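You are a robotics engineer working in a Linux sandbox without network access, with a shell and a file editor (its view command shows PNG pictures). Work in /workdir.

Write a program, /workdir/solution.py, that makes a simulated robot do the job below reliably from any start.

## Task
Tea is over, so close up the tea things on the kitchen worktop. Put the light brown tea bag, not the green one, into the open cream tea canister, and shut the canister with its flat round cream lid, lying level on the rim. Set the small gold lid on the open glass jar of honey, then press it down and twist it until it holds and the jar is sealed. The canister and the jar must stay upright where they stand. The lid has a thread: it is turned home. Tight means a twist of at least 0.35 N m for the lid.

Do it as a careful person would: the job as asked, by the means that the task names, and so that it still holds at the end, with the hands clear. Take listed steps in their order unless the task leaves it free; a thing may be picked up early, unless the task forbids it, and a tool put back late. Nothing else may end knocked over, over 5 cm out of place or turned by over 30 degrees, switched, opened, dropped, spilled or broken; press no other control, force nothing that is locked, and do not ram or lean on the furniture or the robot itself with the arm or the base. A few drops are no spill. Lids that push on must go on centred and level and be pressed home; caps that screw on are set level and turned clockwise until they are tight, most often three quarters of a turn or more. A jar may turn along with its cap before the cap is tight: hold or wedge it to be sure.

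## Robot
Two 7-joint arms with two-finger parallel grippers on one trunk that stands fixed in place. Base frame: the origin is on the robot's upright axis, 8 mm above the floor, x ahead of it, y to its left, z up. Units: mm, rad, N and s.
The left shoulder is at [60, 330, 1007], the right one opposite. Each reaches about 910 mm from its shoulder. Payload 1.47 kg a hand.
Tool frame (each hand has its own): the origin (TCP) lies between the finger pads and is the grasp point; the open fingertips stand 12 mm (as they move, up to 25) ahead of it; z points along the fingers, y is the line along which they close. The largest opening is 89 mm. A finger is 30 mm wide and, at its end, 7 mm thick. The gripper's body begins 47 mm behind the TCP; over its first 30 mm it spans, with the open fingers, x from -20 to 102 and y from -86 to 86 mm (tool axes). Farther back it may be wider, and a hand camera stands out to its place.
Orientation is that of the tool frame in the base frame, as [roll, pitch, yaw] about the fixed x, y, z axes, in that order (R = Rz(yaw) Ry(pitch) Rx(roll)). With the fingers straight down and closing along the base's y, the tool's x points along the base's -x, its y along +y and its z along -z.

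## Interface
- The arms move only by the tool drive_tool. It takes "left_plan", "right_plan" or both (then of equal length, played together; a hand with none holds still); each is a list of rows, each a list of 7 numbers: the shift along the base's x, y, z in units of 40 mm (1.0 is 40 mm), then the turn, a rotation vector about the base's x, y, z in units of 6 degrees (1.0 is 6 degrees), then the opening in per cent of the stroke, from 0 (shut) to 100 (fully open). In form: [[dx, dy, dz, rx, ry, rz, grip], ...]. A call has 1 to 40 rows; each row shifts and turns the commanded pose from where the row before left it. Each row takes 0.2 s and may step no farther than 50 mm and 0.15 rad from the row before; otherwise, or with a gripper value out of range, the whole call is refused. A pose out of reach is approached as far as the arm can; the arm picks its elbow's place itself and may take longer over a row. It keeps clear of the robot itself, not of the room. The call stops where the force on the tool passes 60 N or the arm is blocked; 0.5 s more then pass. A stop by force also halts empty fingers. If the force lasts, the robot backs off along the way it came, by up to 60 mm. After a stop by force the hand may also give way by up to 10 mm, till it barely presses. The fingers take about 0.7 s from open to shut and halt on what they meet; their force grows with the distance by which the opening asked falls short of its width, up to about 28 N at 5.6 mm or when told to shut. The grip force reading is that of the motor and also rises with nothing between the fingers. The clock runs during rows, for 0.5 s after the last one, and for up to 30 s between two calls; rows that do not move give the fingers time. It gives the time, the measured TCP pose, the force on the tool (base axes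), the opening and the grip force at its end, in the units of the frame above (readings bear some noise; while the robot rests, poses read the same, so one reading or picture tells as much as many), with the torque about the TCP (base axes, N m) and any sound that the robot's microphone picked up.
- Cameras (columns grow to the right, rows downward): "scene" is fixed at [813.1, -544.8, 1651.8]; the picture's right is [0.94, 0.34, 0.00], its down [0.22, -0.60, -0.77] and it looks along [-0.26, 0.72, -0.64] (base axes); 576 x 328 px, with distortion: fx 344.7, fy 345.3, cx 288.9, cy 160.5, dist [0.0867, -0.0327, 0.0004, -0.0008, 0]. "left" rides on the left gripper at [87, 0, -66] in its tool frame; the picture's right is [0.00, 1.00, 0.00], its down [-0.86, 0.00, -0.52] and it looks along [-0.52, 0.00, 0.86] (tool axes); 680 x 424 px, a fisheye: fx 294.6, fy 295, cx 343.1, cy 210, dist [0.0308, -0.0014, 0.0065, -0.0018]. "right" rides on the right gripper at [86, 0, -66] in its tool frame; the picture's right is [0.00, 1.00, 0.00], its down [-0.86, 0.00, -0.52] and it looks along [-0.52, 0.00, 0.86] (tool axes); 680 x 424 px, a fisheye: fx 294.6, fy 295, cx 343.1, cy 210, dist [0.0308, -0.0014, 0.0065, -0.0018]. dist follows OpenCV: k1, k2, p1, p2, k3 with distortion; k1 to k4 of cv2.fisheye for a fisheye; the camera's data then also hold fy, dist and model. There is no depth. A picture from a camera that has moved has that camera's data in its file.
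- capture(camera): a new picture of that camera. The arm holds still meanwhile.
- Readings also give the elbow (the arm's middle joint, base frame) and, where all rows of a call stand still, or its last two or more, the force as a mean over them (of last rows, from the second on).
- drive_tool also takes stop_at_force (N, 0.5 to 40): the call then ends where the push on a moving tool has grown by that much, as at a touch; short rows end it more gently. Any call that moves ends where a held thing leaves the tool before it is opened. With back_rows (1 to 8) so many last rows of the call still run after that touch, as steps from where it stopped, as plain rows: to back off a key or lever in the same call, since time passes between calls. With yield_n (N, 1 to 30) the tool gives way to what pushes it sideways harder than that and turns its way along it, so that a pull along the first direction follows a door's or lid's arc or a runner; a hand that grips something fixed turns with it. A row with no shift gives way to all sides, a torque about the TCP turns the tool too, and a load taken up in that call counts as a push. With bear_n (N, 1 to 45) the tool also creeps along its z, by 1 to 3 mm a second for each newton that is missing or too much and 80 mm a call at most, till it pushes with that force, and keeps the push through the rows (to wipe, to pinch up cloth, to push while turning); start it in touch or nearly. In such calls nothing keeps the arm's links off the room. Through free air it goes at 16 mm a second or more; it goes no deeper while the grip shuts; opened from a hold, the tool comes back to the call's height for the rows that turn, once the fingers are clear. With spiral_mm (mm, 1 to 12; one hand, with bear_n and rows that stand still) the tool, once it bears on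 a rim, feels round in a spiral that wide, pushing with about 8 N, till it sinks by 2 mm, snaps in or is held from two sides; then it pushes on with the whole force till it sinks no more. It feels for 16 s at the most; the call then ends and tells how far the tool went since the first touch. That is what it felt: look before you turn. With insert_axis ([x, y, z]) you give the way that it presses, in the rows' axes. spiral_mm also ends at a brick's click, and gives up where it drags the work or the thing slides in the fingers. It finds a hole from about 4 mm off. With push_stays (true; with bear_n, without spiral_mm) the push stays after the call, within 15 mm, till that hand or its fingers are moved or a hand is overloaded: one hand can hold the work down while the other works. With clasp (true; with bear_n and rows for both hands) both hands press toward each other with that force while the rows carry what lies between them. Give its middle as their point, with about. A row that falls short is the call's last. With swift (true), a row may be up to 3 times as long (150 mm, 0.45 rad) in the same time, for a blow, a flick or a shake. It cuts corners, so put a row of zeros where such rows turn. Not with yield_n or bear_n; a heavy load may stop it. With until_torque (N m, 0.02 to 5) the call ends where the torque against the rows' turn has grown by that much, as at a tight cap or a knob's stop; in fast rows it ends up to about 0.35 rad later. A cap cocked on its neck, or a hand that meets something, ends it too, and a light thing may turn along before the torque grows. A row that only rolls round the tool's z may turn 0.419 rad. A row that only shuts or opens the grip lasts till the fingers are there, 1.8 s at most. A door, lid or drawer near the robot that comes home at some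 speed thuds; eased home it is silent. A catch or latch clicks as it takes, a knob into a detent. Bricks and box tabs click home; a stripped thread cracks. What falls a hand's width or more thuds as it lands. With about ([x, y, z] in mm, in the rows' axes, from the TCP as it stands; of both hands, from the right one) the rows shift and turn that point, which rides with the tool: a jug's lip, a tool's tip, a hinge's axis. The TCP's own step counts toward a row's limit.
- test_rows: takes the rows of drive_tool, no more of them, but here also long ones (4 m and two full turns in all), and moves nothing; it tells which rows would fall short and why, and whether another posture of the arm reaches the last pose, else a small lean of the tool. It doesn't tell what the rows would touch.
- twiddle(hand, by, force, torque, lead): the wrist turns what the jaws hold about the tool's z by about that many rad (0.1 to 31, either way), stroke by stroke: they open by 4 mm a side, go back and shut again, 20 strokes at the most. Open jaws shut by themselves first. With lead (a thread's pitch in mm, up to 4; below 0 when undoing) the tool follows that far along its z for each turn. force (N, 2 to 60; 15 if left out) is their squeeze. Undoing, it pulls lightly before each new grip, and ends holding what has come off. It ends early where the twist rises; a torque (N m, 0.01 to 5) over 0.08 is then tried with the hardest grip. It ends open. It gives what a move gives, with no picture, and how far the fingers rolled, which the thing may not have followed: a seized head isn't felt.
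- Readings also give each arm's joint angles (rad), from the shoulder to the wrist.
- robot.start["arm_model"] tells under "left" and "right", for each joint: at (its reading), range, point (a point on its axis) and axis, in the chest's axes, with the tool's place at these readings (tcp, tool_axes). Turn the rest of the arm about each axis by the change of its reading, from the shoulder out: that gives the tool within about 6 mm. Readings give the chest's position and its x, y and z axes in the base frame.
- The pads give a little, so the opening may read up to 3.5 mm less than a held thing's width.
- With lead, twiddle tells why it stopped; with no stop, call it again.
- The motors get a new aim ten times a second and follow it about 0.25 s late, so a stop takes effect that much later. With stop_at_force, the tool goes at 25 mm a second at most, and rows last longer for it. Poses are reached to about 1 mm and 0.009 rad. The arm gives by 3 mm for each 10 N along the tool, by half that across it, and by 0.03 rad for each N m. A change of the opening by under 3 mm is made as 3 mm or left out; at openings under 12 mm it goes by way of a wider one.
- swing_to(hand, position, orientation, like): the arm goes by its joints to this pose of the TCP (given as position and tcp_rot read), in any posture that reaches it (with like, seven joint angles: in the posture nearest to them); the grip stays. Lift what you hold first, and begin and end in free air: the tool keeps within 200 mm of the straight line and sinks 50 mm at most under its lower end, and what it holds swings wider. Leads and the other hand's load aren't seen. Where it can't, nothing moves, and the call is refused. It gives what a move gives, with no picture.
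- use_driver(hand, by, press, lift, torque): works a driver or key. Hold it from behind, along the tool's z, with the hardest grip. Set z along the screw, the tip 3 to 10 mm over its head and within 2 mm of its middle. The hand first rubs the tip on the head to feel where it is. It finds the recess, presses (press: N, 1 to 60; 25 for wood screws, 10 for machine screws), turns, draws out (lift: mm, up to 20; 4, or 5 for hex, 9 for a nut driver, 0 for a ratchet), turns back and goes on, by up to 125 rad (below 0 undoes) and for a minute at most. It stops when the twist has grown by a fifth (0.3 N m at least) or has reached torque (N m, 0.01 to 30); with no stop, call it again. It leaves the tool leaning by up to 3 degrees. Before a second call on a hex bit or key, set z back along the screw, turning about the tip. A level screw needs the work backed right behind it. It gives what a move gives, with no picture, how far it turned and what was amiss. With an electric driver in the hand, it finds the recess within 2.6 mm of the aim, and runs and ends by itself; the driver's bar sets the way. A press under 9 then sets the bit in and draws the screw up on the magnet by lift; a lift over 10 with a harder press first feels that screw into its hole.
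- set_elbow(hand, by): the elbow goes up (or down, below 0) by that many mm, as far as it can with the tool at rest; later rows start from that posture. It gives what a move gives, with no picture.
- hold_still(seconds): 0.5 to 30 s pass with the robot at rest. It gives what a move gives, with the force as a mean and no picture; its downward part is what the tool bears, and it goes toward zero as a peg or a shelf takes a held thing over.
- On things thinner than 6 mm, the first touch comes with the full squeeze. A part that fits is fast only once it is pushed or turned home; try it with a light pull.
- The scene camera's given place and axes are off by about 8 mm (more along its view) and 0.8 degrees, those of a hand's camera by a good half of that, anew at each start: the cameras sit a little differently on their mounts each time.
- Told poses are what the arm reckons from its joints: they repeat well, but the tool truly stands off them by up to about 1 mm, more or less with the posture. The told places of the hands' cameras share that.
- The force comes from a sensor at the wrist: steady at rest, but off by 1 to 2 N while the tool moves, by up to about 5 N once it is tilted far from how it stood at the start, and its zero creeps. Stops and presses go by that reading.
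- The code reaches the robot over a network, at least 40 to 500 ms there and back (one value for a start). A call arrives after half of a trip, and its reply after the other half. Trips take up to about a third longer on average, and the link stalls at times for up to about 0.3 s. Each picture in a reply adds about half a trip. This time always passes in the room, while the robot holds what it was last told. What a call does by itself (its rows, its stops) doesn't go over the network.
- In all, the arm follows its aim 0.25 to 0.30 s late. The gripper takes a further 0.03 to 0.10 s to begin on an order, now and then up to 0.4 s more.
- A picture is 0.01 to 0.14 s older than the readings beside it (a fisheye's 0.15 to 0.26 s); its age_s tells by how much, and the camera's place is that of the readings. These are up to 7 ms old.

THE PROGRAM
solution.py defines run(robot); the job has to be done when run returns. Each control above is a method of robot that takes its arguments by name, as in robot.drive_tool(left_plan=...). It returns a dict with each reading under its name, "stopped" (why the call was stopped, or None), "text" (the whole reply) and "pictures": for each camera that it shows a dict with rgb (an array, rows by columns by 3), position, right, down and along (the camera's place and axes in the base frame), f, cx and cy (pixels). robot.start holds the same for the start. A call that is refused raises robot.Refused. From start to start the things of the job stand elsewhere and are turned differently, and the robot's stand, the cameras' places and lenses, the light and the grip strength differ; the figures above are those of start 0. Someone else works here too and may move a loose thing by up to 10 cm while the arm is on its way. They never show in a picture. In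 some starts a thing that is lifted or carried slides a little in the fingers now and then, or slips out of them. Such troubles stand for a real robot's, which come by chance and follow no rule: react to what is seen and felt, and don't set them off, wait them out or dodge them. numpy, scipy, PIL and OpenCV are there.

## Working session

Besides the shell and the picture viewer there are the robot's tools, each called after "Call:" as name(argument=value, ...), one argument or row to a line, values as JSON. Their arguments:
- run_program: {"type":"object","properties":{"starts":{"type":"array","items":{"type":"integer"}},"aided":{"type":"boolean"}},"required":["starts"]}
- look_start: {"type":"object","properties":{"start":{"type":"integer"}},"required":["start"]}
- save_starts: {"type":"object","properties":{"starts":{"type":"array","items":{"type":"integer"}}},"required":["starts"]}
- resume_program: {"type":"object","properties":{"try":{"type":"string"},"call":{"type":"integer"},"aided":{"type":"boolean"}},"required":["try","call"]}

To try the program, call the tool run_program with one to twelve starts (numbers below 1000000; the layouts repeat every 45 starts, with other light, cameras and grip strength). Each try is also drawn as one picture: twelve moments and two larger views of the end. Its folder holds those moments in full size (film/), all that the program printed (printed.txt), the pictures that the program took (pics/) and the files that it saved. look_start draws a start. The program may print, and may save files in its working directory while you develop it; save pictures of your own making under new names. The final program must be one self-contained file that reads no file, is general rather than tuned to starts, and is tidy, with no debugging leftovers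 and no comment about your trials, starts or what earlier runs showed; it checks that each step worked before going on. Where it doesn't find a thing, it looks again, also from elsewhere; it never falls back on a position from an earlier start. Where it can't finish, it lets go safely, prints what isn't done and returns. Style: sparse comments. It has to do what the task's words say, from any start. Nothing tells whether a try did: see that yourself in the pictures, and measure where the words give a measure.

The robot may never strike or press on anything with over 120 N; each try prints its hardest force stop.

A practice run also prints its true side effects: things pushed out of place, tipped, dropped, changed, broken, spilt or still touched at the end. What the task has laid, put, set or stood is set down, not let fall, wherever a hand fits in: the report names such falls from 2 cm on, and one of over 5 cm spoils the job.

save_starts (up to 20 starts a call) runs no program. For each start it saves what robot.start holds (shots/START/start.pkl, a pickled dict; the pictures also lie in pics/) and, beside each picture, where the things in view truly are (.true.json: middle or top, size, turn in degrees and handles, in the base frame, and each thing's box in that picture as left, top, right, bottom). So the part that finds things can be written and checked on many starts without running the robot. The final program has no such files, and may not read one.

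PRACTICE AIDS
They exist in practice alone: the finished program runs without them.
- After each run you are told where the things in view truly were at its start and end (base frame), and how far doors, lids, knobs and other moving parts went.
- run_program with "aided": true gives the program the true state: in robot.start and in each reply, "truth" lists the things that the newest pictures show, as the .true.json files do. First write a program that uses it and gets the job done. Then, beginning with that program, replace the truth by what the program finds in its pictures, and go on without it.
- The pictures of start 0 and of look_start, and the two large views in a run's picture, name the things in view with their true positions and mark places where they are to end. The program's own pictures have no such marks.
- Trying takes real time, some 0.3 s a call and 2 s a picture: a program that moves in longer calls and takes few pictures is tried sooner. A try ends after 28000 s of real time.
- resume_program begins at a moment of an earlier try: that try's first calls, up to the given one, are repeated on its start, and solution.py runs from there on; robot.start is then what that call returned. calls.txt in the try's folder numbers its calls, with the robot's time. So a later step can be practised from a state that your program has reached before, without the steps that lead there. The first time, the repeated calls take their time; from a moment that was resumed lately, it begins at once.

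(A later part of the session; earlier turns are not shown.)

```bash
cd /workdir/dev; wc -l *.py | tail -40; cat build.sh; cat x6.py; cat x3.py
```

```text
    20 crops.py
    13 data.py
    64 debug.py
   115 exp_jar2.py
    14 flips.py
    12 gen4.py
   614 job.py
   431 job_old.py
   557 job_v24.py
   570 job_v28.py
   612 job_v40.py
   614 job_v55.py
    14 lg.py
    59 lib0.py
     8 lst.py
    14 mont.py
   159 motion.py
   149 motion_v28.py
    19 reach.py
  1087 sol.py
    31 summ.py
    12 t.py
    10 t_cap.py
    18 t_detect.py
    64 t_finger.py
    33 t_held.py
    11 t_pinch.py
    13 t_plan.py
    42 v0.py
   314 vision.py
   190 vision_old.py
    16 x1.py
    19 x2.py
     6 x3.py
    18 x4.py
    16 x4b.py
     5 x5.py
    28 x6.py
    17 x7.py
  6075 total
cd /workdir/dev; if [ "$1" = final ]; then cat vision.py motion.py job.py > ../solution.py; else cat vision.py motion.py job.py debug.py $1 > ../solution.py; fi; cat vision.py motion.py job.py > sol.py; python3 -c "import sol"
cd /workdir; python3 -c "import solution" && echo built

def _run(robot):
    job = Job(robot); arm = job.arms[1]
    def say(k):
        arm.shot(); j = _true(JAR); f = (arm.force - free) @ axes; m = (arm.torque - idle + np.cross((arm.tcp - jar) / 1000, arm.force - free)) @ axes
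        out.append('%s y%d j%s t%d F%s c%.0f,%.0f|' % (k, (_T['lid']['yaw'] - _T[_N[JAR]]['yaw']) % 360, ((j - jar) @ axes)[:2].round().astype(int), _T[_N[JAR]]['tilt'], f.round().astype(int), -1000 * m[1] / max(f[2], 9), 1000 * m[0] / max(f[2], 9)))
    for offset in (13, 13.5):
        arm.shot(); jar = _true(JAR); out = [offset]
        axes = spin(arm.heading(jar) + 30)
        y_jar, y_lid = np.sqrt(34 ** 2 - offset ** 2), -np.sqrt(28.3 ** 2 - offset ** 2)
        span = np.hypot(89, 8); drop = np.sqrt(span ** 2 - (y_jar - y_lid) ** 2)
        roll = np.degrees(np.arctan2(drop, y_jar - y_lid) - np.arctan2(8, 89))
        on_jar, on_lid = axes @ (-offset, y_jar, 115 - drop), axes @ (-offset, y_lid, 115)
        tool = axes @ spin(-(roll), (1, 0, 0)) @ attitude(0, 0)
        tcp = jar + on_lid - tool @ (15, 44.5, fingertip(89) - 8); arm.grip = 89
        arm.move(tcp + axes @ (0, 6, 80), tool); arm.move(tcp + axes @ (0, 6, 10), tool); arm.move(tcp + axes @ (0, -2, 6), tool, exact=True)
        free, idle = arm.force, arm.torque
        arm.touch(12)
        opt = dict(bear_n=45, insert_axis=[0, 0, -1], push_stays=True)
        arm.press(10, free); arm.drive(-6 * ahead(arm.heading(jar)), step=0.7, rest=8, **opt)
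        for k in range(6 if offset < 13.1 else 3):
            arm.drive(0.4 * (arm.force - free) * FLAT, -1.7 * axes[:, 0], about=jar + on_lid - 0.5 * drop * UP, rate=0.5, rest=2, **opt)
        say('r')
        for k in range(3):
            arm.drive(10 * UP + 2 * ahead(arm.heading(jar)), 2 * axes[:, 0], jar, rate=0.3); say('b')
        arm.unload(free)
        arm.drive(turn=turn_between(arm.tool, tool) + 4 * axes[:, 0], about=jar + on_lid, rate=1)
        arm.move(arm.tcp + axes @ (0, 8, 80), step=5); say('end'); print(*out)

def _run(robot):
    job = Job(robot)
    job.find_things()
    print(job.accomplish(job.set_on_gold_lid, job.gold_lid_is_on) and job.accomplish(job.tighten_gold_lid, job.jar_is_sealed), job.twist)
    job.let_go()
```

```bash
cd /workdir/dev; cat job.py
```

```text
# ---------------------------------------------------------------- the job

TIGHT, FIRM = 0.35, 0.44  # N m: the twist that the gold lid needs, and that which it is given
LID_SEAT, CAP_SEAT = 127, 101  # height of a lid's foot over its vessel's when it is home
LID_PITCH, LID_DROOP, DIP = 36.5, 13, 9
LOOKOUTS = (0, 30), (-45, 30), (-20, 55), (-65, 45), (35, 40)  # heading and lean

# How a held thing can shift: its pivot, the spread of its shifts and tilts, and guesses (forward, across, up, droop).
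PLAY_IN_HAND = {
    BAG: ((0, 0, 4), (3, 0.3, 0.3, 0.1, 0.5), ((0, -7, 7), (0,), (0,), (0,))),
    LID: ((-44, 0, 8), (0.7, 3, 0.5, 0.5, 3), ((0,), (0, -8, 8), (0,), range(-18, 19, 3))),
    CAP: ((0, 0, 8), (2, 0.2, 2, 0.1, 0.3), ((0, -5, 5), (0,), (0, -4, 4, 8), (0,))),
}


def pinch_pose(point, heading, lean, opening):
    """The pose whose pads close on the upright through a point, with the fingers' lowest corner at its height."""
    tool, inset = attitude(heading, lean), min(13, 0.45 * lean)
    return point - tool @ (-inset, 0, fingertip(opening)) + (16 - inset) * np.sin(np.radians(lean)) * UP, tool


def flange_pose(point, tool, opening):
    """The pose that has the lower fingertip's pad at a point, for jaws that close up and down."""
    return point - tool @ (0, -np.sign(tool[2, 1]) * opening / 2, fingertip(opening)), tool


class Job:
    def __init__(self, robot):
        self.arms = [Arm(robot, "left"), Arm(robot, "right")]
        self.troubles = Trouble, robot.Refused, ValueError, cv2.error
        self.foot, self.yaw, self.views = {}, {}, {}
        self.level = self.arms[0].shoulder[2]
        self.held = None  # the held thing's foot and axes in the tool frame
        self.taken_from = {}  # for an arm that holds something: its pose and opening at the pick
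        self.empty_hue, self.high_side = None, ZERO
        self.turned, self.twist, self.wring_offsets = 0, 0, [12, 15, 18]

    @property
    def crossing(self):
        return self.level + 210

    def arm_for(self, *names):
        """The arm nearer to these things; the other makes way."""
        arm, other = sorted(self.arms, key=lambda arm: max(apart(self.foot[name], arm.shoulder) for name in names))
        self.withdraw(other)
        return arm

    def withdraw(self, arm):
        if np.linalg.norm(arm.tcp - arm.lookout()[0]) > 5:
            arm.travel(*arm.lookout(), self.crossing)

    def accomplish(self, step, worked):
        for _ in range(4):
            self.guarded(step)
            verdict = self.guarded(worked)
            if verdict or verdict is None and self.guarded(worked):
                return True
        return False

    def guarded(self, action):
        try:
            return action()
        except self.troubles as trouble:
            print("Trouble:", trouble)
            self.let_go()

    def let_go(self):
        """Sets down what is held where it was taken, and takes the hands away."""
        for arm in self.arms:
            with suppress(*self.troubles):
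                if arm in self.taken_from:
                    tcp, tool, opening = self.taken_from[arm]
                    arm.travel(tcp + 35 * UP, tool, self.crossing, step=15)
                    arm.touch(34, 5)
                    self.release(arm, opening)
                    arm.drive(-25 * arm.tool[:, 2], step=5)
            with suppress(*self.troubles):
                self.withdraw(arm)

    def release(self, arm, opening):
        arm.jaws(opening)
        del self.taken_from[arm]

    # ---- finding things

    def find_things(self):
        pairs = []
        for arm in self.arms:
            arm.swing(*arm.lookout(15))
            shots = []
            for heading, arm.grip in ((15, 89), (-15, 89), (0, 40)):
                arm.move(*arm.lookout(heading))
                shots.append(arm.shot())
            arm.mount = calibrate(shots)
            pairs.append([View(*shot, arm.mount) for shot in shots[:2]])
        self.level = worktop_height(pairs) + 1
        self.survey([CANISTER, LID, BAG, JAR, CAP], sum(pairs, []))
        self.level = np.median([foot[2] for foot in self.foot.values()])

    def survey(self, names, views):
        """Finds things anywhere in reach, looking from more and more places."""
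        def missing():
            return [name for name in names if not any(
                some and self.note(some, name, (600, 0, self.level), 750) for some in (views, views[-1:]))]

        names = missing()
        for (heading, lean), arm in product(LOOKOUTS, self.arms[::-1]):
            if names:
                arm.grip = 89
                arm.travel(*arm.lookout(max(heading, -40) if arm.side == "left" else heading, lean), self.crossing)
                views = views + [arm.look()]
                self.withdraw(arm)
                names = missing()
        if names:
            raise Trouble("cannot find the " + " and the ".join(names))

    def note(self, views, name, centre, reach):
        """Records where the pictures show a thing. Returns whether they do."""
        if name == BAG and reach > 300:
            if CANISTER not in self.foot or LID not in self.foot:
                return False
            centre, reach = self.foot[CANISTER], 300
        found = detect(views, name, np.array(centre, float), reach)
        if name == BAG:
            found = [f for f in found if self.brownness(views, f[1]) > 0.02]
            found.sort(key=lambda f: -self.brownness(views, f[1]) if f[0] > 0.55 else 1)
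        if found:
            self.foot[name], self.yaw[name], self.views[name] = *found[0][1:], views
        return bool(found)

    def brownness(self, views, foot):
        """How much redder and darker than the cream lid a tea bag is; the green one is neither."""
        pairs = [(view.tint(foot + 6 * UP, 12), view.tint(self.foot[LID] + 26 * UP, 26)) for view in views]
        bag, lid = max(pairs, key=lambda pair: pair[0][2] * pair[1][2] - pair[0][1] - pair[1][1])
        return (bag[0] - lid[0]) @ (1, -1.3, 0)

    def views_of(self, arm, point, back=45, tool=None):
        """Two pictures from over a point, the last with the camera right above it."""
        heading, views = arm.heading(point), []
        if tool is None:
            arm.grip = 89
        for aside in (-70, 0):
            tcp = (point + spin(heading) @ (-back, aside, 0)) * FLAT + self.crossing * UP
            tools = [attitude(heading, lean) for lean in range(35, 71, 5)] if tool is None else [tool]
            while arm.slack(tcp, tools[-1]) < 10:
                tcp = tcp - 10 * ahead(heading)
            arm.travel(tcp, next(t for t in tools if arm.slack(tcp, t) >= 10), self.crossing)
            views.append(arm.look())
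        return views

    def find(self, arm, name, tool=None):
        """Locates a thing from close by. A hand that holds something keeps the given tool axes."""
        for back, reach in ((45, 130), (130, 300), (45, 130), (45, 130)):
            last = self.foot[name] * FLAT + self.level * UP
            if not self.note(self.views_of(arm, last, back, tool), name, last, reach):
                if reach == 300 and tool is None:
                    self.survey([name], [])
            elif tool is not None or reach == 130 and apart(last, self.foot[name]) < 110:
                return self.foot[name]
        raise Trouble(f"cannot find the {name}")

    def still_there(self, name, view):
        foot, yaw, shares = refine(self.views[name] + [view], name, self.foot[name], self.yaw[name])
        if shares[-1] < 0.8 * LEAST_SHARE[name] or apart(foot, self.foot[name]) > 3:
            return False
        self.foot[name], self.yaw[name] = foot, yaw
        return True

    # ---- choosing and making grips

    def room(self, arm, pose, opening, ignore):
        """The least of a pose's margins: to the things around it and to the end of the arm's reach."""
        spheres = hand_spheres(*pose, opening)
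        gaps = [gap_to_tube(spheres, foot, *SIZE[name]) for name, foot in self.foot.items() if name not in ignore]
        return min(arm.slack(*pose), arm.slack(pose[0] * FLAT + self.crossing * UP, pose[1]), *gaps)

    def least_lean(self, arm, point, start):
        """The steepest way, from start on, in which the fingers reach down to a point."""
        return next((lean for lean in range(start, 65, 2)
                     if self.room(arm, pinch_pose(point, arm.heading(point), lean, 50), 50, SIZE) > 10), 65)

    def reach_for(self, arm, name, opening, choose):
        """Brings the open hand just over the pose that choose() gives, starting over if the thing seems moved."""
        seen_at = ZERO
        for _ in range(4):
            found_again = apart(seen_at, self.find(arm, name)) < 3
            seen_at, (tcp, tool) = self.foot[name], choose()
            arm.grip = opening
            arm.travel(tcp + 45 * UP, tool, self.crossing)
            if self.still_there(name, arm.look()) or found_again:
                tcp = tcp + self.foot[name] - seen_at
                if not arm.drive(tcp + 8 * UP - arm.tcp, step=5, stop_at_force=6):
                    arm.move(tcp + 6 * UP, tool, exact=True)
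                    if self.still_there(name, arm.look()) or found_again:
                        return tcp
        raise Trouble(f"cannot get at the {name}")

    def pick(self, arm, name, opening, squeeze, headings, leans):
        """Takes a flat thing by its sides and lifts it."""
        def choose():
            own = arm.heading(self.foot[name])
            poses = [(pinch_pose(self.foot[name], h, lean, opening), 0.05 * abs(h - own) + 0.1 * lean)
                     for h in headings() for lean in leans if abs(h - own) < 80]
            return max(poses, key=lambda p: min(self.room(arm, p[0], opening, [name]), 15) - p[1] / 4)[0]

        tcp = self.reach_for(arm, name, opening, choose)
        if not arm.touch(22):
            raise Trouble(f"found no ground beside the {name}")
        foot = self.foot[name] + (arm.tcp - tcp) * UP
        arm.drive(2.8 * UP)
        self.taken_from[arm] = arm.tcp, arm.tool, opening
        arm.jaws(squeeze)
        self.held = (foot - arm.tcp) @ arm.tool * (1, 0, 1), arm.tool.T @ facing(arm.tool)
        arm.move(arm.tcp + 30 * UP, step=8)

    def pinch_lid(self, arm):
        """The cream lid is wider than the jaws open, so they take its flange from above and below."""
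        def choose():
            foot, own, options = self.foot[LID], arm.heading(self.foot[LID]), []
            for turn, roll in product(range(-70, 71, 10), (-90, 90)):
                way = ahead(own + turn)
                tcp, tool = flange_pose(foot - 60 * way + 5.8 * UP, attitude(own + turn, 90 - LID_PITCH, roll), 28)
                room = min(*(self.room(arm, (tcp + d * way, tool), 28, [LID]) for d in (0, 30)),
                           apart(foot + 16 * way, self.foot[CANISTER]) - 94)
                options.append((min(room, 15) - 0.03 * abs(turn) - 0.001 * roll, tcp, tool))
            return max(options, key=lambda option: option[0])[1:]

        tcp = self.reach_for(arm, LID, 28, choose)
        way, across = facing(arm.tool)[:, 0], (self.foot[LID] - arm.tcp) @ arm.tool[:, 0]
        if not arm.touch(8.5, 2):
            arm.move(tcp + 0.5 * UP, exact=True)
        arm.drive(20 * way, step=3, stop_at_force=12)
        if not 13 < arm.jaws(0) < 25:
            arm.jaws(28)
            arm.drive(-20 * way, step=5)
            raise Trouble("the jaws missed the cream lid")
        self.taken_from[arm] = arm.tcp, arm.tool, 28
        arm.move(arm.tcp + 30 * UP + 9 * way, step=2)
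        arm.move(arm.tcp * FLAT + self.crossing * UP, step=15)
        axes = facing(arm.tool) @ spin(LID_DROOP, (0, 1, 0))
        foot = axes @ (44, 0, -8) + across * arm.tool[:, 0] - flange_pose(ZERO, arm.tool, arm.opening)[0]
        self.held = foot @ arm.tool, arm.tool.T @ axes
        self.check_hold(arm, LID, arm.look())

    # ---- carrying

    def check_hold(self, arm, name, view):
        """Updates from a picture how the held thing sits in the fingers."""
        if arm.opening < 8:
            del self.taken_from[arm]
            raise Trouble(f"the {name} slipped out of the fingers")
        pivot, spread, guesses = PLAY_IN_HAND[name]
        foot, axes = arm.tcp + arm.tool @ self.held[0], arm.tool @ self.held[1]
        about, fits = foot + axes @ pivot, []
        for *shift, droop in product(*guesses):
            turn, shift = spin(droop, axes[:, 1]), axes @ shift
            guess = about + shift + turn @ (foot - about)
            fits.append(fit_tilted([view], name, guess, turn @ axes, about + shift, spread))
        foot, axes, share = max(fits, key=lambda f: f[2] - 0.006 * np.linalg.norm(f[0] - foot))
        if share > 0.5:
            self.held = (foot - arm.tcp) @ arm.tool, arm.tool.T @ axes

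    def over(self, arm, vessel, forward, height, tilt):
        """The pose that has the held thing's foot at this place from a vessel's mouth, its far side tilted down."""
        heading = arm.heading(self.foot[vessel])
        tool = spin(heading) @ spin(tilt, (0, 1, 0)) @ self.held[1].T
        return self.foot[vessel] + spin(heading) @ (forward, 0, SIZE[vessel][1] + height) - tool @ self.held[0], tool

    def bring(self, arm, name, vessel, *place):
        """Carries the held thing to a place over a vessel, until a picture from there confirms both."""
        found_again = False
        for _ in range(5):
            arm.travel(*self.over(arm, vessel, *place), self.crossing, step=18, rate=5)
            arm.unwind()
            view, seen_at = arm.look(), self.foot[vessel]
            self.check_hold(arm, name, view)
            if not (self.still_there(vessel, view) or found_again):
                found_again = apart(self.find(arm, vessel, arm.tool), seen_at) < 3
            elif np.linalg.norm(self.over(arm, vessel, *place)[0] - arm.tcp) < 6:
                return
        raise Trouble(f"cannot get the {name} over the {vessel}")

    def ease_on(self, arm, vessel, forward, height, tilt):
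        """Dips a tilted lid's far edge past the rim, draws it against the rim, which centres it, and rights it."""
        arm.move(*self.over(arm, vessel, forward, 22, DIP), step=15, rate=4)
        arm.move(*self.over(arm, vessel, forward, 11, DIP), exact=True, step=6)
        if arm.touch(11 - height, 3):
            arm.drive(1.5 * UP)
        axes = spin(arm.heading(self.foot[vessel]))
        arm.drive(axes @ (-1.7 * forward, 0, 0), step=1)
        far_edge = arm.tcp + arm.tool @ self.held[0] + axes @ (SIZE[vessel][0] - 6, 0, 0)
        arm.drive(turn=(tilt - DIP) * axes[:, 1], about=far_edge, rate=0.7, stop_at_force=3)

    def is_on(self, name, vessel, height):
        """Whether a lid is seen on its vessel; both may have been moved."""
        seat = self.foot[vessel] + height * UP
        views = self.views_of(self.arm_for(vessel), seat)
        if not any(self.note(views, name, seat, reach) for reach in (24, 130)):
            return False
< truncated lines 302-313 >
...presses with shut fingers at a pose. Returns how far above it they first touched."""
        arm.move(tcp + 16 * UP, tool)
        free = arm.force
        if not arm.touch(26, 3):
            raise Trouble("the fingers found no lid")
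        height = arm.tcp[2] - tcp[2]
        if force:
            arm.drive(rest=19, bear_n=force, insert_axis=[0, 0, -1])
            arm.unload(free)
        arm.move(tcp + 16 * UP, tool)
        return height

    # ---- tea bag

    def put_in_tea_bag(self):
        arm = self.arm_for(BAG, CANISTER)
        if self.empty_hue is None:
            self.empty_hue = self.look_into_canister()
        self.pick(arm, BAG, 62, 38, lambda: self.yaw[BAG] + np.arange(-270, 181, 90), range(30, 61, 5))
        tilt = lean_of(arm.tool) - self.least_lean(arm, self.foot[CANISTER] + 135 * UP, 30)
        self.bring(arm, BAG, CANISTER, 0, 35, tilt)
        for height in range(-22, 30, 2):
            tcp, tool = self.over(arm, CANISTER, 0, height, tilt)
            if gap_to_tube(hand_spheres(tcp, tool, 49), self.foot[CANISTER], 49, 135, 44) > 5:
                break
        above = self.over(arm, CANISTER, 0, 30, tilt)
        arm.move(*above)
        arm.drive(tcp - arm.tcp, step=3, stop_at_force=3)
        self.release(arm, 49)
        arm.move(*above, step=8)
        arm.jaws(70)

    def look_into_canister(self):
        self.find(self.arm_for(BAG, CANISTER), CANISTER)
        return floor_hue(self.views[CANISTER][-1], self.foot[CANISTER])

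    def tea_bag_is_in(self):
        """Whether the canister's floor shows a square, or a new patch of colour as from a bag that leans."""
        if self.empty_hue is None:
            return False
        patch = np.ptp(np.percentile(self.look_into_canister() - self.empty_hue, (20, 92)))
        floor = self.foot[CANISTER] + 3 * UP
        squares = candidates(self.views[CANISTER][-1:], BAG, floor, 20, 1.5)
        if patch > 0.08 or any(score > 0.62 and apart(foot, floor) < 22 for score, foot, _ in squares):
            del self.foot[BAG]
        return BAG not in self.foot

    # ---- cream lid

    def lay_on_cream_lid(self):
        arm = self.arm_for(LID, CANISTER)
        self.pinch_lid(arm)
        self.bring(arm, LID, CANISTER, -3, 45, DIP)
        self.ease_on(arm, CANISTER, -3.5, 3.5, 3)
        arm.touch(10, 2)
        self.roll_off_rim(arm)

    def roll_off_rim(self, arm):
        """Tips the jaws as they open: the lower finger lies on the rim, and a plain pull would drag the canister."""
        (way, across, _), tool, opening = facing(arm.tool).T, arm.tool, arm.opening
        tip = arm.tcp - flange_pose(ZERO, tool, opening)[0]
        del self.taken_from[arm]
        for share in np.linspace(0, 1, 7)[1:]:
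            arm.grip = opening + share * (44 - opening)
            tipped = spin(share * (lean_of(tool) - 35), across) @ tool
            arm.move(*flange_pose(tip - share ** 2 * (3 * way + 2 * UP), tipped, arm.grip), rate=3)
        arm.drive(3 * UP - 2 * way, step=1)
        arm.drive(-20 * way, step=4)

    def cream_lid_is_on(self):
        return self.is_on(LID, CANISTER, LID_SEAT + 3)

    def press_cream_lid(self):
        arm = self.arm_for(CANISTER)
        if self.high_side.any():
            self.nudge_cream_lid(arm)
        arm.jaws(0)
        tcp, tool = self.fingertips_on(arm, self.top_when_home(LID, CANISTER, LID_SEAT) + 20 * self.high_side)
        arm.travel(tcp + 25 * UP, tool, self.crossing)
        self.push_down(arm, tcp, tool, 45)

    def nudge_cream_lid(self, arm):
        """Pushes a lid that hangs on the rim inward from its high side."""
        lid, way = self.foot[LID], self.high_side
        for distance in range(50, 90):
            tcp, tool = self.fingertips_on(arm, lid * FLAT + distance * way + (self.foot[CANISTER][2] + 146) * UP)
            if gap_to_tube(hand_spheres(tcp, tool, 0), lid, 49, 26) > 6:
                break
        arm.jaws(0)
        arm.travel(tcp, tool, self.crossing, step=10)
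        arm.drive(-(14 + 6 * max(0, way @ tool[:, 2])) * way, step=1, stop_at_force=5)
        arm.move(tcp, step=5)
        if not self.cream_lid_is_on():
            raise Trouble("the cream lid is no longer on the canister")

    def top_when_home(self, name, vessel, seat):
        return self.foot[name] * FLAT + (self.foot[vessel][2] + seat + SIZE[name][1]) * UP

    def feel_lid(self, name, vessel, seat):
        """How far a lid stands proud of its seat at three spots, and the directions of these from its middle."""
        arm, top = self.arm_for(vessel), self.top_when_home(name, vessel, seat)
        spots = np.array([ahead(arm.heading(top) + a) for a in (180, 60, -60)])
        tcp, tool = self.fingertips_on(arm, top)
        arm.jaws(0)
        arm.travel(tcp + 25 * UP, tool, self.crossing)
        return [self.push_down(arm, tcp + 0.55 * SIZE[name][0] * spot, tool) for spot in spots], spots

    def cream_lid_is_home(self):
        heights, spots = self.feel_lid(LID, CANISTER, LID_SEAT)
        self.high_side = unit(heights @ spots) if np.ptp(heights) > 1.8 else ZERO
        return np.ptp(heights) <= 1.8 and np.mean(heights) < 3

    # ---- gold lid

    def set_on_gold_lid(self):
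        arm = self.arm_for(JAR, CAP)
        lean = self.least_lean(arm, self.find(arm, JAR) + 113 * UP, 15) + DIP
        self.pick(arm, CAP, 70, 0, lambda: range(-150, 151, 10), range(min(lean, 64), 65, 4))
        self.bring(arm, CAP, JAR, -65, 25, 0)
        if abs(arm.opening - 57) > 4:
            raise Trouble("the gold lid sits badly in the fingers")
        self.ease_on(arm, JAR, 3.5, -9, 0)
        arm.touch(12, 5)
        if arm.tcp[2] > self.over(arm, JAR, 0, -5, 0)[0][2]:
            arm.drive(rest=2, bear_n=8, spiral_mm=4, insert_axis=[0, 0, -1])
        if arm.tcp[2] > self.over(arm, JAR, 0, -4.5, 0)[0][2]:
            raise Trouble("the gold lid does not go over the jar's neck")
        self.release(arm, 70)
        arm.move(arm.tcp + 30 * UP, step=8)

    def gold_lid_is_on(self):
        if not self.is_on(CAP, JAR, CAP_SEAT + 3):
            return False
        self.foot[JAR] = self.foot[CAP] * FLAT + self.foot[JAR] * UP
        return True

    def best_stroke(self, arm, leans, holder):
        """The merit of the best clockwise stroke on the gold lid, with its lean and its headings, from and to."""
        def margin(heading, lean, lift):
            pose = pinch_pose(self.foot[JAR] + (CAP_SEAT + 3.5 + lift) * UP, heading, lean, 57)
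            return min(self.room(arm, pose, 68, [JAR, CAP]), gap_between(hand_spheres(*pose, 68), holder), 22)

        own, best = arm.heading(self.foot[JAR]), (-999, None)
        headings = own + np.arange(75, -76, -5)
        for lean in leans:
            margins = [margin(heading, lean, 0) for heading in headings]
            for first, last in combinations(range(len(headings)), 2):
                start, end, least = headings[first], headings[last], min(margins[first:last + 1])
                merit = start - end + least - 0.3 * abs(lean - 15) - 0.2 * abs((start + end) / 2 - own)
                if 4 <= last - first <= 11 and least > 7 and merit > best[0]:
                    if min(margin(start, lean, lift) for lift in (25, 50, 90, 135)) > 7:
                        best = merit, (lean, start, end)
        return best

    def plan_hold(self, arm, other):
        """The other hand's pose on the jar and the stroke that stays clear of it; None if it cannot reach."""
        jar, best = self.foot[JAR], (-999, None)
        for turn, (height, lean) in product(range(-40, 41, 10), ((66, 73), (46, 69))):
            way, tool = ahead(other.heading(jar) + turn), attitude(other.heading(jar) + turn, lean)
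            short = max(10, -other.slack(jar + height * UP, tool) / np.cos(np.radians(turn)))
            tcp = jar + height * UP - short * way
            if short < 37 and self.room(other, (tcp - 65 * way, tool), 89, [JAR, CAP]) > 15:
                merit, stroke = self.best_stroke(arm, range(5, 76, 10), hand_spheres(tcp, tool, 66))
                best = max(best, (merit - 0.3 * abs(turn) - 3 * short, (tcp, tool, stroke)), key=lambda b: b[0])
        return best[1]

    def tighten_gold_lid(self):
        arm = self.arm_for(JAR)
        other = self.arms[arm is self.arms[0]]
        plan = self.plan_hold(arm, other)
        if plan is None:
            return self.tighten_one_handed(arm, other)
        tcp, tool, stroke = plan
        behind = tcp - 65 * facing(tool)[:, 0]
        self.withdraw(arm)
        other.grip = 89
        other.travel(behind, tool, self.crossing + 10, step=25)
        try:
            self.sight_jar(arm, stroke)
            other.drive(tcp - other.tcp, step=5, stop_at_force=6)
            if apart(tcp, other.tcp) > 5:
                raise Trouble("the other hand does not get to the jar")
            if apart(tcp, self.foot[JAR]) > 20:  # mere fingertips squeeze the jar away unless its lid is held
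                self.screw(arm, stroke, 450, 13, other)
            elif abs(other.jaws(0) - 66) < 6:
                self.screw(arm, stroke, 450, 8)
            else:
                raise Trouble("the other hand missed the jar")
        finally:
            arm.travel(*arm.lookout(), self.crossing + 40)
            other.jaws(89)
            other.move(behind, tool, step=15)

    def sight_jar(self, arm, stroke):
        """The jar's foot, from a picture of the gold lid on it, taken just over the start of the stroke."""
        (lean, start, _), arm.grip = stroke, 68
        above = pinch_pose(self.foot[JAR] + 145 * UP, start, lean, 57)
        arm.travel(*above, self.crossing + 40 if apart(above[0], arm.tcp) > 10 else 0, step=25)
        foot, _, shares = refine([arm.look()], CAP, self.foot[JAR] + (CAP_SEAT + 1.5) * UP, 0, 2)
        if shares[0] < 0.5:
            raise Trouble("the jar has moved")
        self.foot[CAP], self.foot[JAR] = foot, foot * FLAT + self.foot[JAR] * UP
        return self.foot[JAR]

    def screw(self, arm, stroke, angle, push, helper=None):
        """Presses and turns the gold lid, stroke by stroke, until it is firm or has turned by this angle."""
        (lean, start, end), limit = stroke, self.turned + angle
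        axis = self.sight_jar(arm, stroke) + (CAP_SEAT + 3.5) * UP
        tcp, tool = pinch_pose(axis, start, lean, 57)
        try:
            while self.turned < limit - 5 and self.twist < FIRM:
                arm.move(tcp, tool, exact=True, step=8)
                twist = self.make_stroke(arm, axis, min(start - end, limit - self.turned), push, helper)
                self.twist = max(self.twist, twist)
                self.turned += max(5, turn_between(arm.tool, tool)[2])
                arm.move(arm.tcp * FLAT + tcp * UP, exact=True)
                arm.drive(turn=turn_between(arm.tool, tool) * UP, about=axis)
        finally:
            arm.jaws(68)
            arm.move(tcp, tool)
            arm.move(tcp + 40 * UP, step=10)

    def make_stroke(self, arm, axis, angle, push, helper):
        """One clockwise stroke, which goes on in small steps if it is stopped early. Returns the twist at its end."""
        tool, free, idle = arm.tool, arm.force, arm.twist(axis)
        if abs(arm.jaws(0) - 57) > 4:
            raise Trouble("the fingers missed the gold lid")
        arm.press(push, free)
        if helper:
            helper.jaws(50)
        for _ in range(2):
            if arm.drive(ZERO, -angle / 2 * UP, axis, rate=2.5 if self.turned + angle < 225 else 0.8, until_torque=0.2):
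                break
        for _ in range(int(min(angle, 20) - turn_between(arm.tool, tool)[2])):
            strain = (arm.force - arm.tool @ tool.T @ free - push * UP) * (UP if helper else 1)
            arm.drive((0.4 * strain).clip(-8, 8), -UP, axis, rest=2)
            if arm.twist(axis) - idle > FIRM + 0.08:
                break
        arm.drive(rest=2)
        loaded = arm.twist(axis)
        if helper:
            helper.jaws(76)
        arm.unload(free)
        arm.jaws(68)
        return loaded - arm.twist(axis)

    def tighten_one_handed(self, arm, other):
        """Pressing keeps the jar still only while the lid runs down its thread, so the last twist is wrung on."""
        stroke = self.best_stroke(arm, [15], hand_spheres(other.tcp, other.tool, 89))[1]
        if stroke is None:
            raise Trouble("the jar stands too far off for one hand")
        if self.turned < 270:
            self.screw(arm, stroke, 290 - self.turned, 16)
        while self.twist < FIRM and self.wring_offsets and self.gold_lid_is_on():
            self.twist = max(self.twist, self.wring(arm, self.sight_jar(arm, stroke), self.wring_offsets.pop(0)))

    def wring(self, arm, jar, offset):
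        """Shuts one finger on the lid and one on the jar, off their axis. Returns the twist between them."""
        axes = spin(arm.heading(jar))
        tool = axes @ spin(-28, (1, 0, 0)) @ attitude(0, 0)
        on_jar = axes @ (-offset, np.sqrt(SIZE[JAR][0] ** 2 - offset ** 2), 73)
        on_lid = axes @ (-offset, -np.sqrt(SIZE[CAP][0] ** 2 - offset ** 2), 115)
        width = (on_lid - on_jar) @ tool[:, 1]
        tcp, arm.grip = jar + on_jar - tool @ (15, -width / 2, fingertip(width)), width + 12
        arm.move(tcp + 50 * UP, tool)
        if arm.drive(tcp - arm.tcp, step=5, stop_at_force=6):
            raise Trouble("the hand does not get down beside the jar")
        arm.move(tcp, tool, exact=True)
        free, squeeze = arm.force, 0
        arm.jaws(width + 3)
        for arm.grip, shift in ((width - 8, (0, 0, -6)), (width - 16, (0, 0, -8)), (width - 16, (-7, 0, -2))):
            arm.drive(axes @ shift, step=2, rest=3)
            squeeze = max(squeeze, arm.squeeze)
            if arm.squeeze < 5:
                break
        arm.unload(free)
        arm.jaws(width + 14)
        arm.move(tcp + 50 * UP, step=10)
        return 0.9 * squeeze * (offset - 1.5) / 1000

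    def jar_is_sealed(self):
        if not self.gold_lid_is_on() or self.twist < TIGHT:
            return False
        heights, _ = self.feel_lid(CAP, JAR, CAP_SEAT)
        return np.ptp(heights) < 1.5 and np.mean(heights) < 5


def run(robot):
    job = Job(robot)
    steps = [("find the tea things", job.find_things, lambda: len(job.foot) == len(SIZE)),
             ("put the tea bag into the canister", job.put_in_tea_bag, job.tea_bag_is_in),
             ("lay the cream lid on the canister", job.lay_on_cream_lid, job.cream_lid_is_on),
             ("press the cream lid home", job.press_cream_lid, job.cream_lid_is_home),
             ("set the gold lid on the honey jar", job.set_on_gold_lid, job.gold_lid_is_on),
             ("screw the gold lid tight", job.tighten_gold_lid, job.jar_is_sealed)]
    while steps and job.accomplish(*steps[0][1:]):
        del steps[0]
    job.let_go()
    if steps:
        print("Not done:", "; ".join(step[0] for step in steps))
    else:
        print(f"Done. The gold lid took a twist of {job.twist:.2f} N m.")
```

```bash
cd /workdir/dev; cat motion.py; cat debug.py
```

```text
# ---------------------------------------------------------------- moving

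def attitude(heading, lean, roll=0):
    """Tool axes with the fingers down, leant out along the heading; at roll 0 the camera is on the far side."""
    return spin(heading) @ spin(-lean, (0, 1, 0)) @ np.diag([1.0, -1.0, -1.0]) @ spin(roll)


def facing(tool):
    """Level axes whose x is the heading of the fingers."""
    return spin(np.degrees(np.arctan2(tool[1, 2], tool[0, 2])))


def lean_of(tool):
    return np.degrees(np.arccos(-tool[2, 2]))


def turn_between(axes, others):
    return Rotation.from_matrix(others @ axes.T).as_rotvec(degrees=True)


def hand_spheres(tcp, tool, opening):
    """Centres and radii of spheres that cover a hand with its camera."""
    y, z = opening / 2, fingertip(opening)
    rods = [((x, y + 3.5, z - 4), (x, y + 3.5, z - 38), 4.5, 5) for x in (-12, 0, 12)]
    rods += [((x, y + 11, z - 46), (x, 20, -76), 8, 4) for x in (-9, 9)]
    rods += [((0, y + 7, z - 16), (0, y + 9, z - 42), 8, 3), ((0, y + 28, z - 64), (0, 40, -90), 15, 4),
             ((0, 10, -66), (0, 33, -66), 20, 2), ((0, 15, -108), (0, 12, -163), 40, 3),
             ((-40, 12, -100), (-40, 12, -105), 22, 1), ((0, 0, -190), (0, 0, -265), 44, 4),
             ((90, 0, -82), (90, 0, -82), 18, 1), ((75, 0, -92), (45, 0, -113), 13, 3)]
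    centres = np.vstack([np.linspace(a, b, n) for a, b, _, n in rods])
    radii = np.concatenate([[radius] * n for _, _, radius, n in rods])
    return tcp + np.vstack([centres, centres * (1, -1, 1)]) @ tool.T, np.tile(radii, 2)


def gap_between(a, b):
    return (cdist(a[0], b[0]) - a[1][:, None] - b[1]).min()


def gap_to_tube(spheres, foot, outer, height, inner=0):
    centres, radii = spheres
    out = np.maximum(apart(centres, foot) - outer, inner - apart(centres, foot))
    return (np.hypot(out.clip(0), (centres[:, 2] - foot[2] - height).clip(0)) - radii).min()


class Arm:
    def __init__(self, robot, side):
        self.robot, self.side, self.mount = robot, side, None
        self.shoulder = np.array([60.0, 330.0 if side == "left" else -330.0, 1007.0])
        self.read(robot.start)
        self.grip = self.opening

    def read(self, reply):
        value = {key[len(self.side) + 1:]: reply[key] for key in reply if key.startswith(self.side)}
        self.tcp = np.array(value["position"], float)
        self.tool = Rotation.from_euler("xyz", value["tcp_rot"]).as_matrix()
        self.force = np.array(value.get("mean force", value["ft_force"]), float)
        self.torque = np.array(value["ft_torque"], float)
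        self.opening, self.squeeze, self.joints = value["opening"], value["gripper_force"], value["joint angles"]

    def heading(self, point):
        return np.degrees(np.arctan2(*(point - self.shoulder)[1::-1]))

    def slack(self, tcp, tool):
        """How much farther the arm could stretch at this pose."""
        reach = tcp - 247 * tool[:, 2] - self.shoulder
        along = reach @ tool[:, 2]
        return 648 - np.hypot(along, np.sqrt(reach @ reach - along ** 2) - 76)

    def drive(self, shift=ZERO, turn=ZERO, about=None, step=40, rate=8, rest=0, **options):
        """Shifts the tool and turns it about a point, by step mm and rate degrees a row. Returns why it stopped."""
        lever = ZERO if about is None else self.tcp - about
        count = int(np.ceil(np.clip(max(np.linalg.norm(shift) / step, np.linalg.norm(turn) / rate), 1, 40 - rest)))
        path = np.array([shift * f + spin(f, turn) @ lever for f in np.linspace(0, 1, count + 1)])
        rows = np.zeros((count + rest, 7))
        rows[:count, :3], rows[:count, 3:6], rows[:, 6] = np.diff(path, axis=0) / 40, turn / count / 6, self.grip / 0.89
        reply = self.robot.drive_tool(**{self.side + "_plan": rows.clip(None, 100).tolist()}, **options)
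        self.read(reply)
        return reply["stopped"] or ""

    def move(self, tcp, tool=None, exact=False, **options):
        """Goes straight to a pose through free air."""
        tool = self.tool if tool is None else tool
        for _ in range(4):
            stopped = self.drive(tcp - self.tcp, turn_between(self.tool, tool), rest=1, **options)
            if stopped and "left the tool" not in stopped:
                raise Trouble(f"the {self.side} arm was stopped: {stopped}")
            if np.linalg.norm(tcp - self.tcp) < (0.7 if exact else 3):
                return
        if np.linalg.norm(tcp - self.tcp) > 3:
            raise Trouble(f"the {self.side} arm does not reach")

    def swing(self, tcp, tool):
        """Goes by the joints into an easy posture; on a straight way out, the shoulder may wind up."""
        self.read(self.robot.swing_to(hand=self.side, position=tcp.tolist(), like=[0, 0, 0, 1.4, 0, 0.6, 0],
                                      orientation=Rotation.from_matrix(tool).as_euler("xyz").tolist()))

    def unwind(self):
        """Near the end of the wrist's roll, the tool would stray from a straight way."""
        if abs(self.joints[-1]) > 2:
            with suppress(self.robot.Refused):
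                self.swing(self.tcp, self.tool)

    def travel(self, tcp, tool, height, **options):
        """Goes to a pose, crossing over at no less than this height."""
        if self.tcp[2] > self.lookout()[0][2] - 5:
            with suppress(self.robot.Refused):
                self.swing((tcp - 40 * ahead(self.heading(tcp))) * FLAT + max(tcp[2], height + 40) * UP, tool)
        elif self.tcp[2] < height - 10:
            self.move(self.tcp * FLAT + height * UP, **options)
        if tcp[2] < height - 10:
            self.move(tcp * FLAT + height * UP, tool, **options)
        self.move(tcp, tool, **options)

    def jaws(self, opening):
        self.grip = opening
        self.drive(rest=2)
        return self.opening

    def touch(self, depth, force=2.5):
        """Sinks until it is stopped twice at one height, by depth at the most. Returns whether it was."""
        lowest, stopped_at = self.tcp[2] - depth, np.inf
        for _ in range(6):
            stopped = "force" in self.drive((lowest - self.tcp[2]) * UP, step=0.7, stop_at_force=force)
            if self.tcp[2] > stopped_at - 1:
                return True
            if stopped:
                stopped_at = self.tcp[2]
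            elif self.tcp[2] < lowest + 2:
                break
        return stopped_at < lowest + 3

    def press(self, force, free):
        """Pushes straight down with this force; free is the force read with no contact."""
        for _ in range(14):
            strain = self.force - free - force * UP
            if strain[2] > -2 or "limit" in self.drive((strain / 2).clip(-7, 7), step=3, rest=2):
                return

    def unload(self, free):
        for _ in range(10):
            if self.force[2] - free[2] < 6:
                return
            self.drive(((self.force - free) * (0.5, 0.5, 0.7)).clip(-10, 10), step=5, rest=2)

    def twist(self, axis):
        """The torque on the tool about the upright through a point, anticlockwise from above."""
        return (self.torque + np.cross((self.tcp - axis) / 1000, self.force))[2]

    def shot(self):
        return self.robot.capture(camera=self.side)["pictures"][self.side], self.tcp, self.tool, self.opening

    def look(self):
        return View(*self.shot(), self.mount)

    def lookout(self, heading=0, lean=50):
        """A pose high over the worktop, clear of all that stands on it."""
        return self.shoulder + 450 * ahead(heading) + 210 * UP, attitude(heading, lean)


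# ======== development hooks
import pickle, sys, traceback
np.set_printoptions(precision=1, suppress=True, linewidth=220)
_N = {BAG: 'breakfast tea bag', CANISTER: 'tea canister', LID: 'tea canister lid', JAR: 'clover honey jar', CAP: 'lid'}
_T, _L, _S = {}, [], []
def _log(*a): _L.append(' '.join(str(x) for x in a))
def _true(name):
    t = _T.get(_N[name])
    return np.array(t['centre']) - SIZE[name][1] / 2 * UP if t else np.full(3, np.nan)
def _where(): return '<'.join(f'{f.name}' for f in traceback.extract_stack()[::-1] if f.name[0] not in '_<' and f.filename == traceback.extract_stack()[-1].filename)[:48]
_drive, _run, _note, _still, _refine, _tilted, _chk = Arm.drive, run, Job.note, Job.still_there, refine, fit_tilted, Job.check_hold
def _d(self, *a, **k):
    p = self.tcp; r = _drive(self, *a, **k)
    _log(self.side[0], _where(), 'p', self.tcp, 'd', self.tcp - p, 'F', self.force, 'Tz %.2f' % self.torque[2], 'op', self.opening, 'G', self.squeeze, 'q', self.q, r[28:70]); return r
_read = Arm.read
def _r(self, reply): _read(self, reply); self.q = np.array(reply[self.side + '_joint angles'])
def _shot(self):
    r = self.robot.capture(camera=self.side)
    for t in r.get('truth', []): _T[t['name']] = t
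    c = dict(r['pictures'][self.side]); c.pop('rgb')
    _S.append(dict(tag=_where(), side=self.side, p=self.tcp, R=self.tool, opening=self.opening, cam=c, truth=dict(_T), mount=self.mount, foot=dict(_J[0].foot)))
    _log('SHOT', len(_S) - 1, *[f"{n}:{_T[_N[n]]['centre']}/{_T[_N[n]]['yaw']}/{_T[_N[n]]['tilt']}" for n in _N if _N[n] in _T])
    return r['pictures'][self.side], self.tcp, self.tool, self.opening
def _n(self, views, name, *a):
    r = _note(self, views, name, *a); _log('NOTE', name, r, self.foot.get(name), 'err', self.foot[name] - _true(name) if r else ''); return r
def _ref(*a):
    r = _refine(*a); _last[:] = r[2]; return r
def _til(*a):
    r = _tilted(*a); _last.append(r[2]); return r
def _s(self, name, view):
    r = _still(self, name, view); _log('STILL', name, r, ['%.2f' % s for s in _last], 'err', self.foot[name] - _true(name)); return r
def _c(self, arm, name, view):
    _last.clear(); h = self.held; _chk(self, arm, name, view); r = self.held; ax = arm.tool @ r[1]
    _log('HELD', name, r[0], 'from', h[0], 'share %.2f' % max(_last), 'tilt %.1f' % np.degrees(np.arcsin(-ax[2, 0])), _T.get(_N[name], {}).get('tilt'), 'err', (arm.tcp + arm.tool @ r[0] + SIZE[name][1] / 2 * (ax[:, 2] - UP) - _true(name)) @ facing(arm.tool))
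def _wrap(name, show):
    f = getattr(Job, name)
    def g(self, *a):
        r = f(self, *a); _log('CALL', name, show(self, a, r)); return r
    setattr(Job, name, g)
_wrap('feel_lid', lambda s, a, r: np.array(r[0]))
_wrap('plan_hold', lambda s, a, r: r and (r[0] - s.foot[JAR], np.array(r[2]), a[0].side))
_wrap('look_into_canister', lambda s, a, r: s.empty_hue is not None and '%.3f' % np.ptp(np.percentile(r - s.empty_hue, (20, 92))))
_wrap('release', lambda s, a, r: [(a[0].tcp - s.over(a[0], v, 0, 0, 0)[0]) @ facing(a[0].tool) for v in (JAR,) if apart(a[0].tcp, s.foot[v]) < 50])
for _k in 'tea_bag_is_in cream_lid_is_on cream_lid_is_home gold_lid_is_on jar_is_sealed'.split(): _wrap(_k, lambda s, a, r: r)
_wrap('make_stroke', lambda s, a, r: '%.0f:%.0f' % (s.turned, 100 * r))
_wrap('wring', lambda s, a, r: '%s:%.0f' % (a[2], 100 * r))
_wrap('sight_jar', lambda s, a, r: (r - _true(JAR), _last))
_init, _J, _last = Job.__init__, [], []
def _in(self, robot): _init(self, robot); _J[:] = [self]
Arm.drive, Arm.read, Arm.shot, Job.note, Job.still_there, refine, fit_tilted, Job.check_hold, Job.__init__ = _d, _r, _shot, _n, _s, _ref, _til, _c, _in
_print = print
def print(*a): _print(*a); _log('PRINT', *a)
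def run(robot):
    try:
        _run(robot)
    except Exception:
        print(traceback.format_exc()[-900:])
    finally:
        open('log.txt', 'w').write('\n'.join(_L)); pickle.dump(_S, open('meta.pkl', 'wb'))
    for a in _J[0].arms:
      with suppress(Exception):
        a.move(a.shoulder + [400, 0, 250], attitude(0, 30)); a.move(a.shoulder + [280, 0, 250], attitude(0, -15))
```

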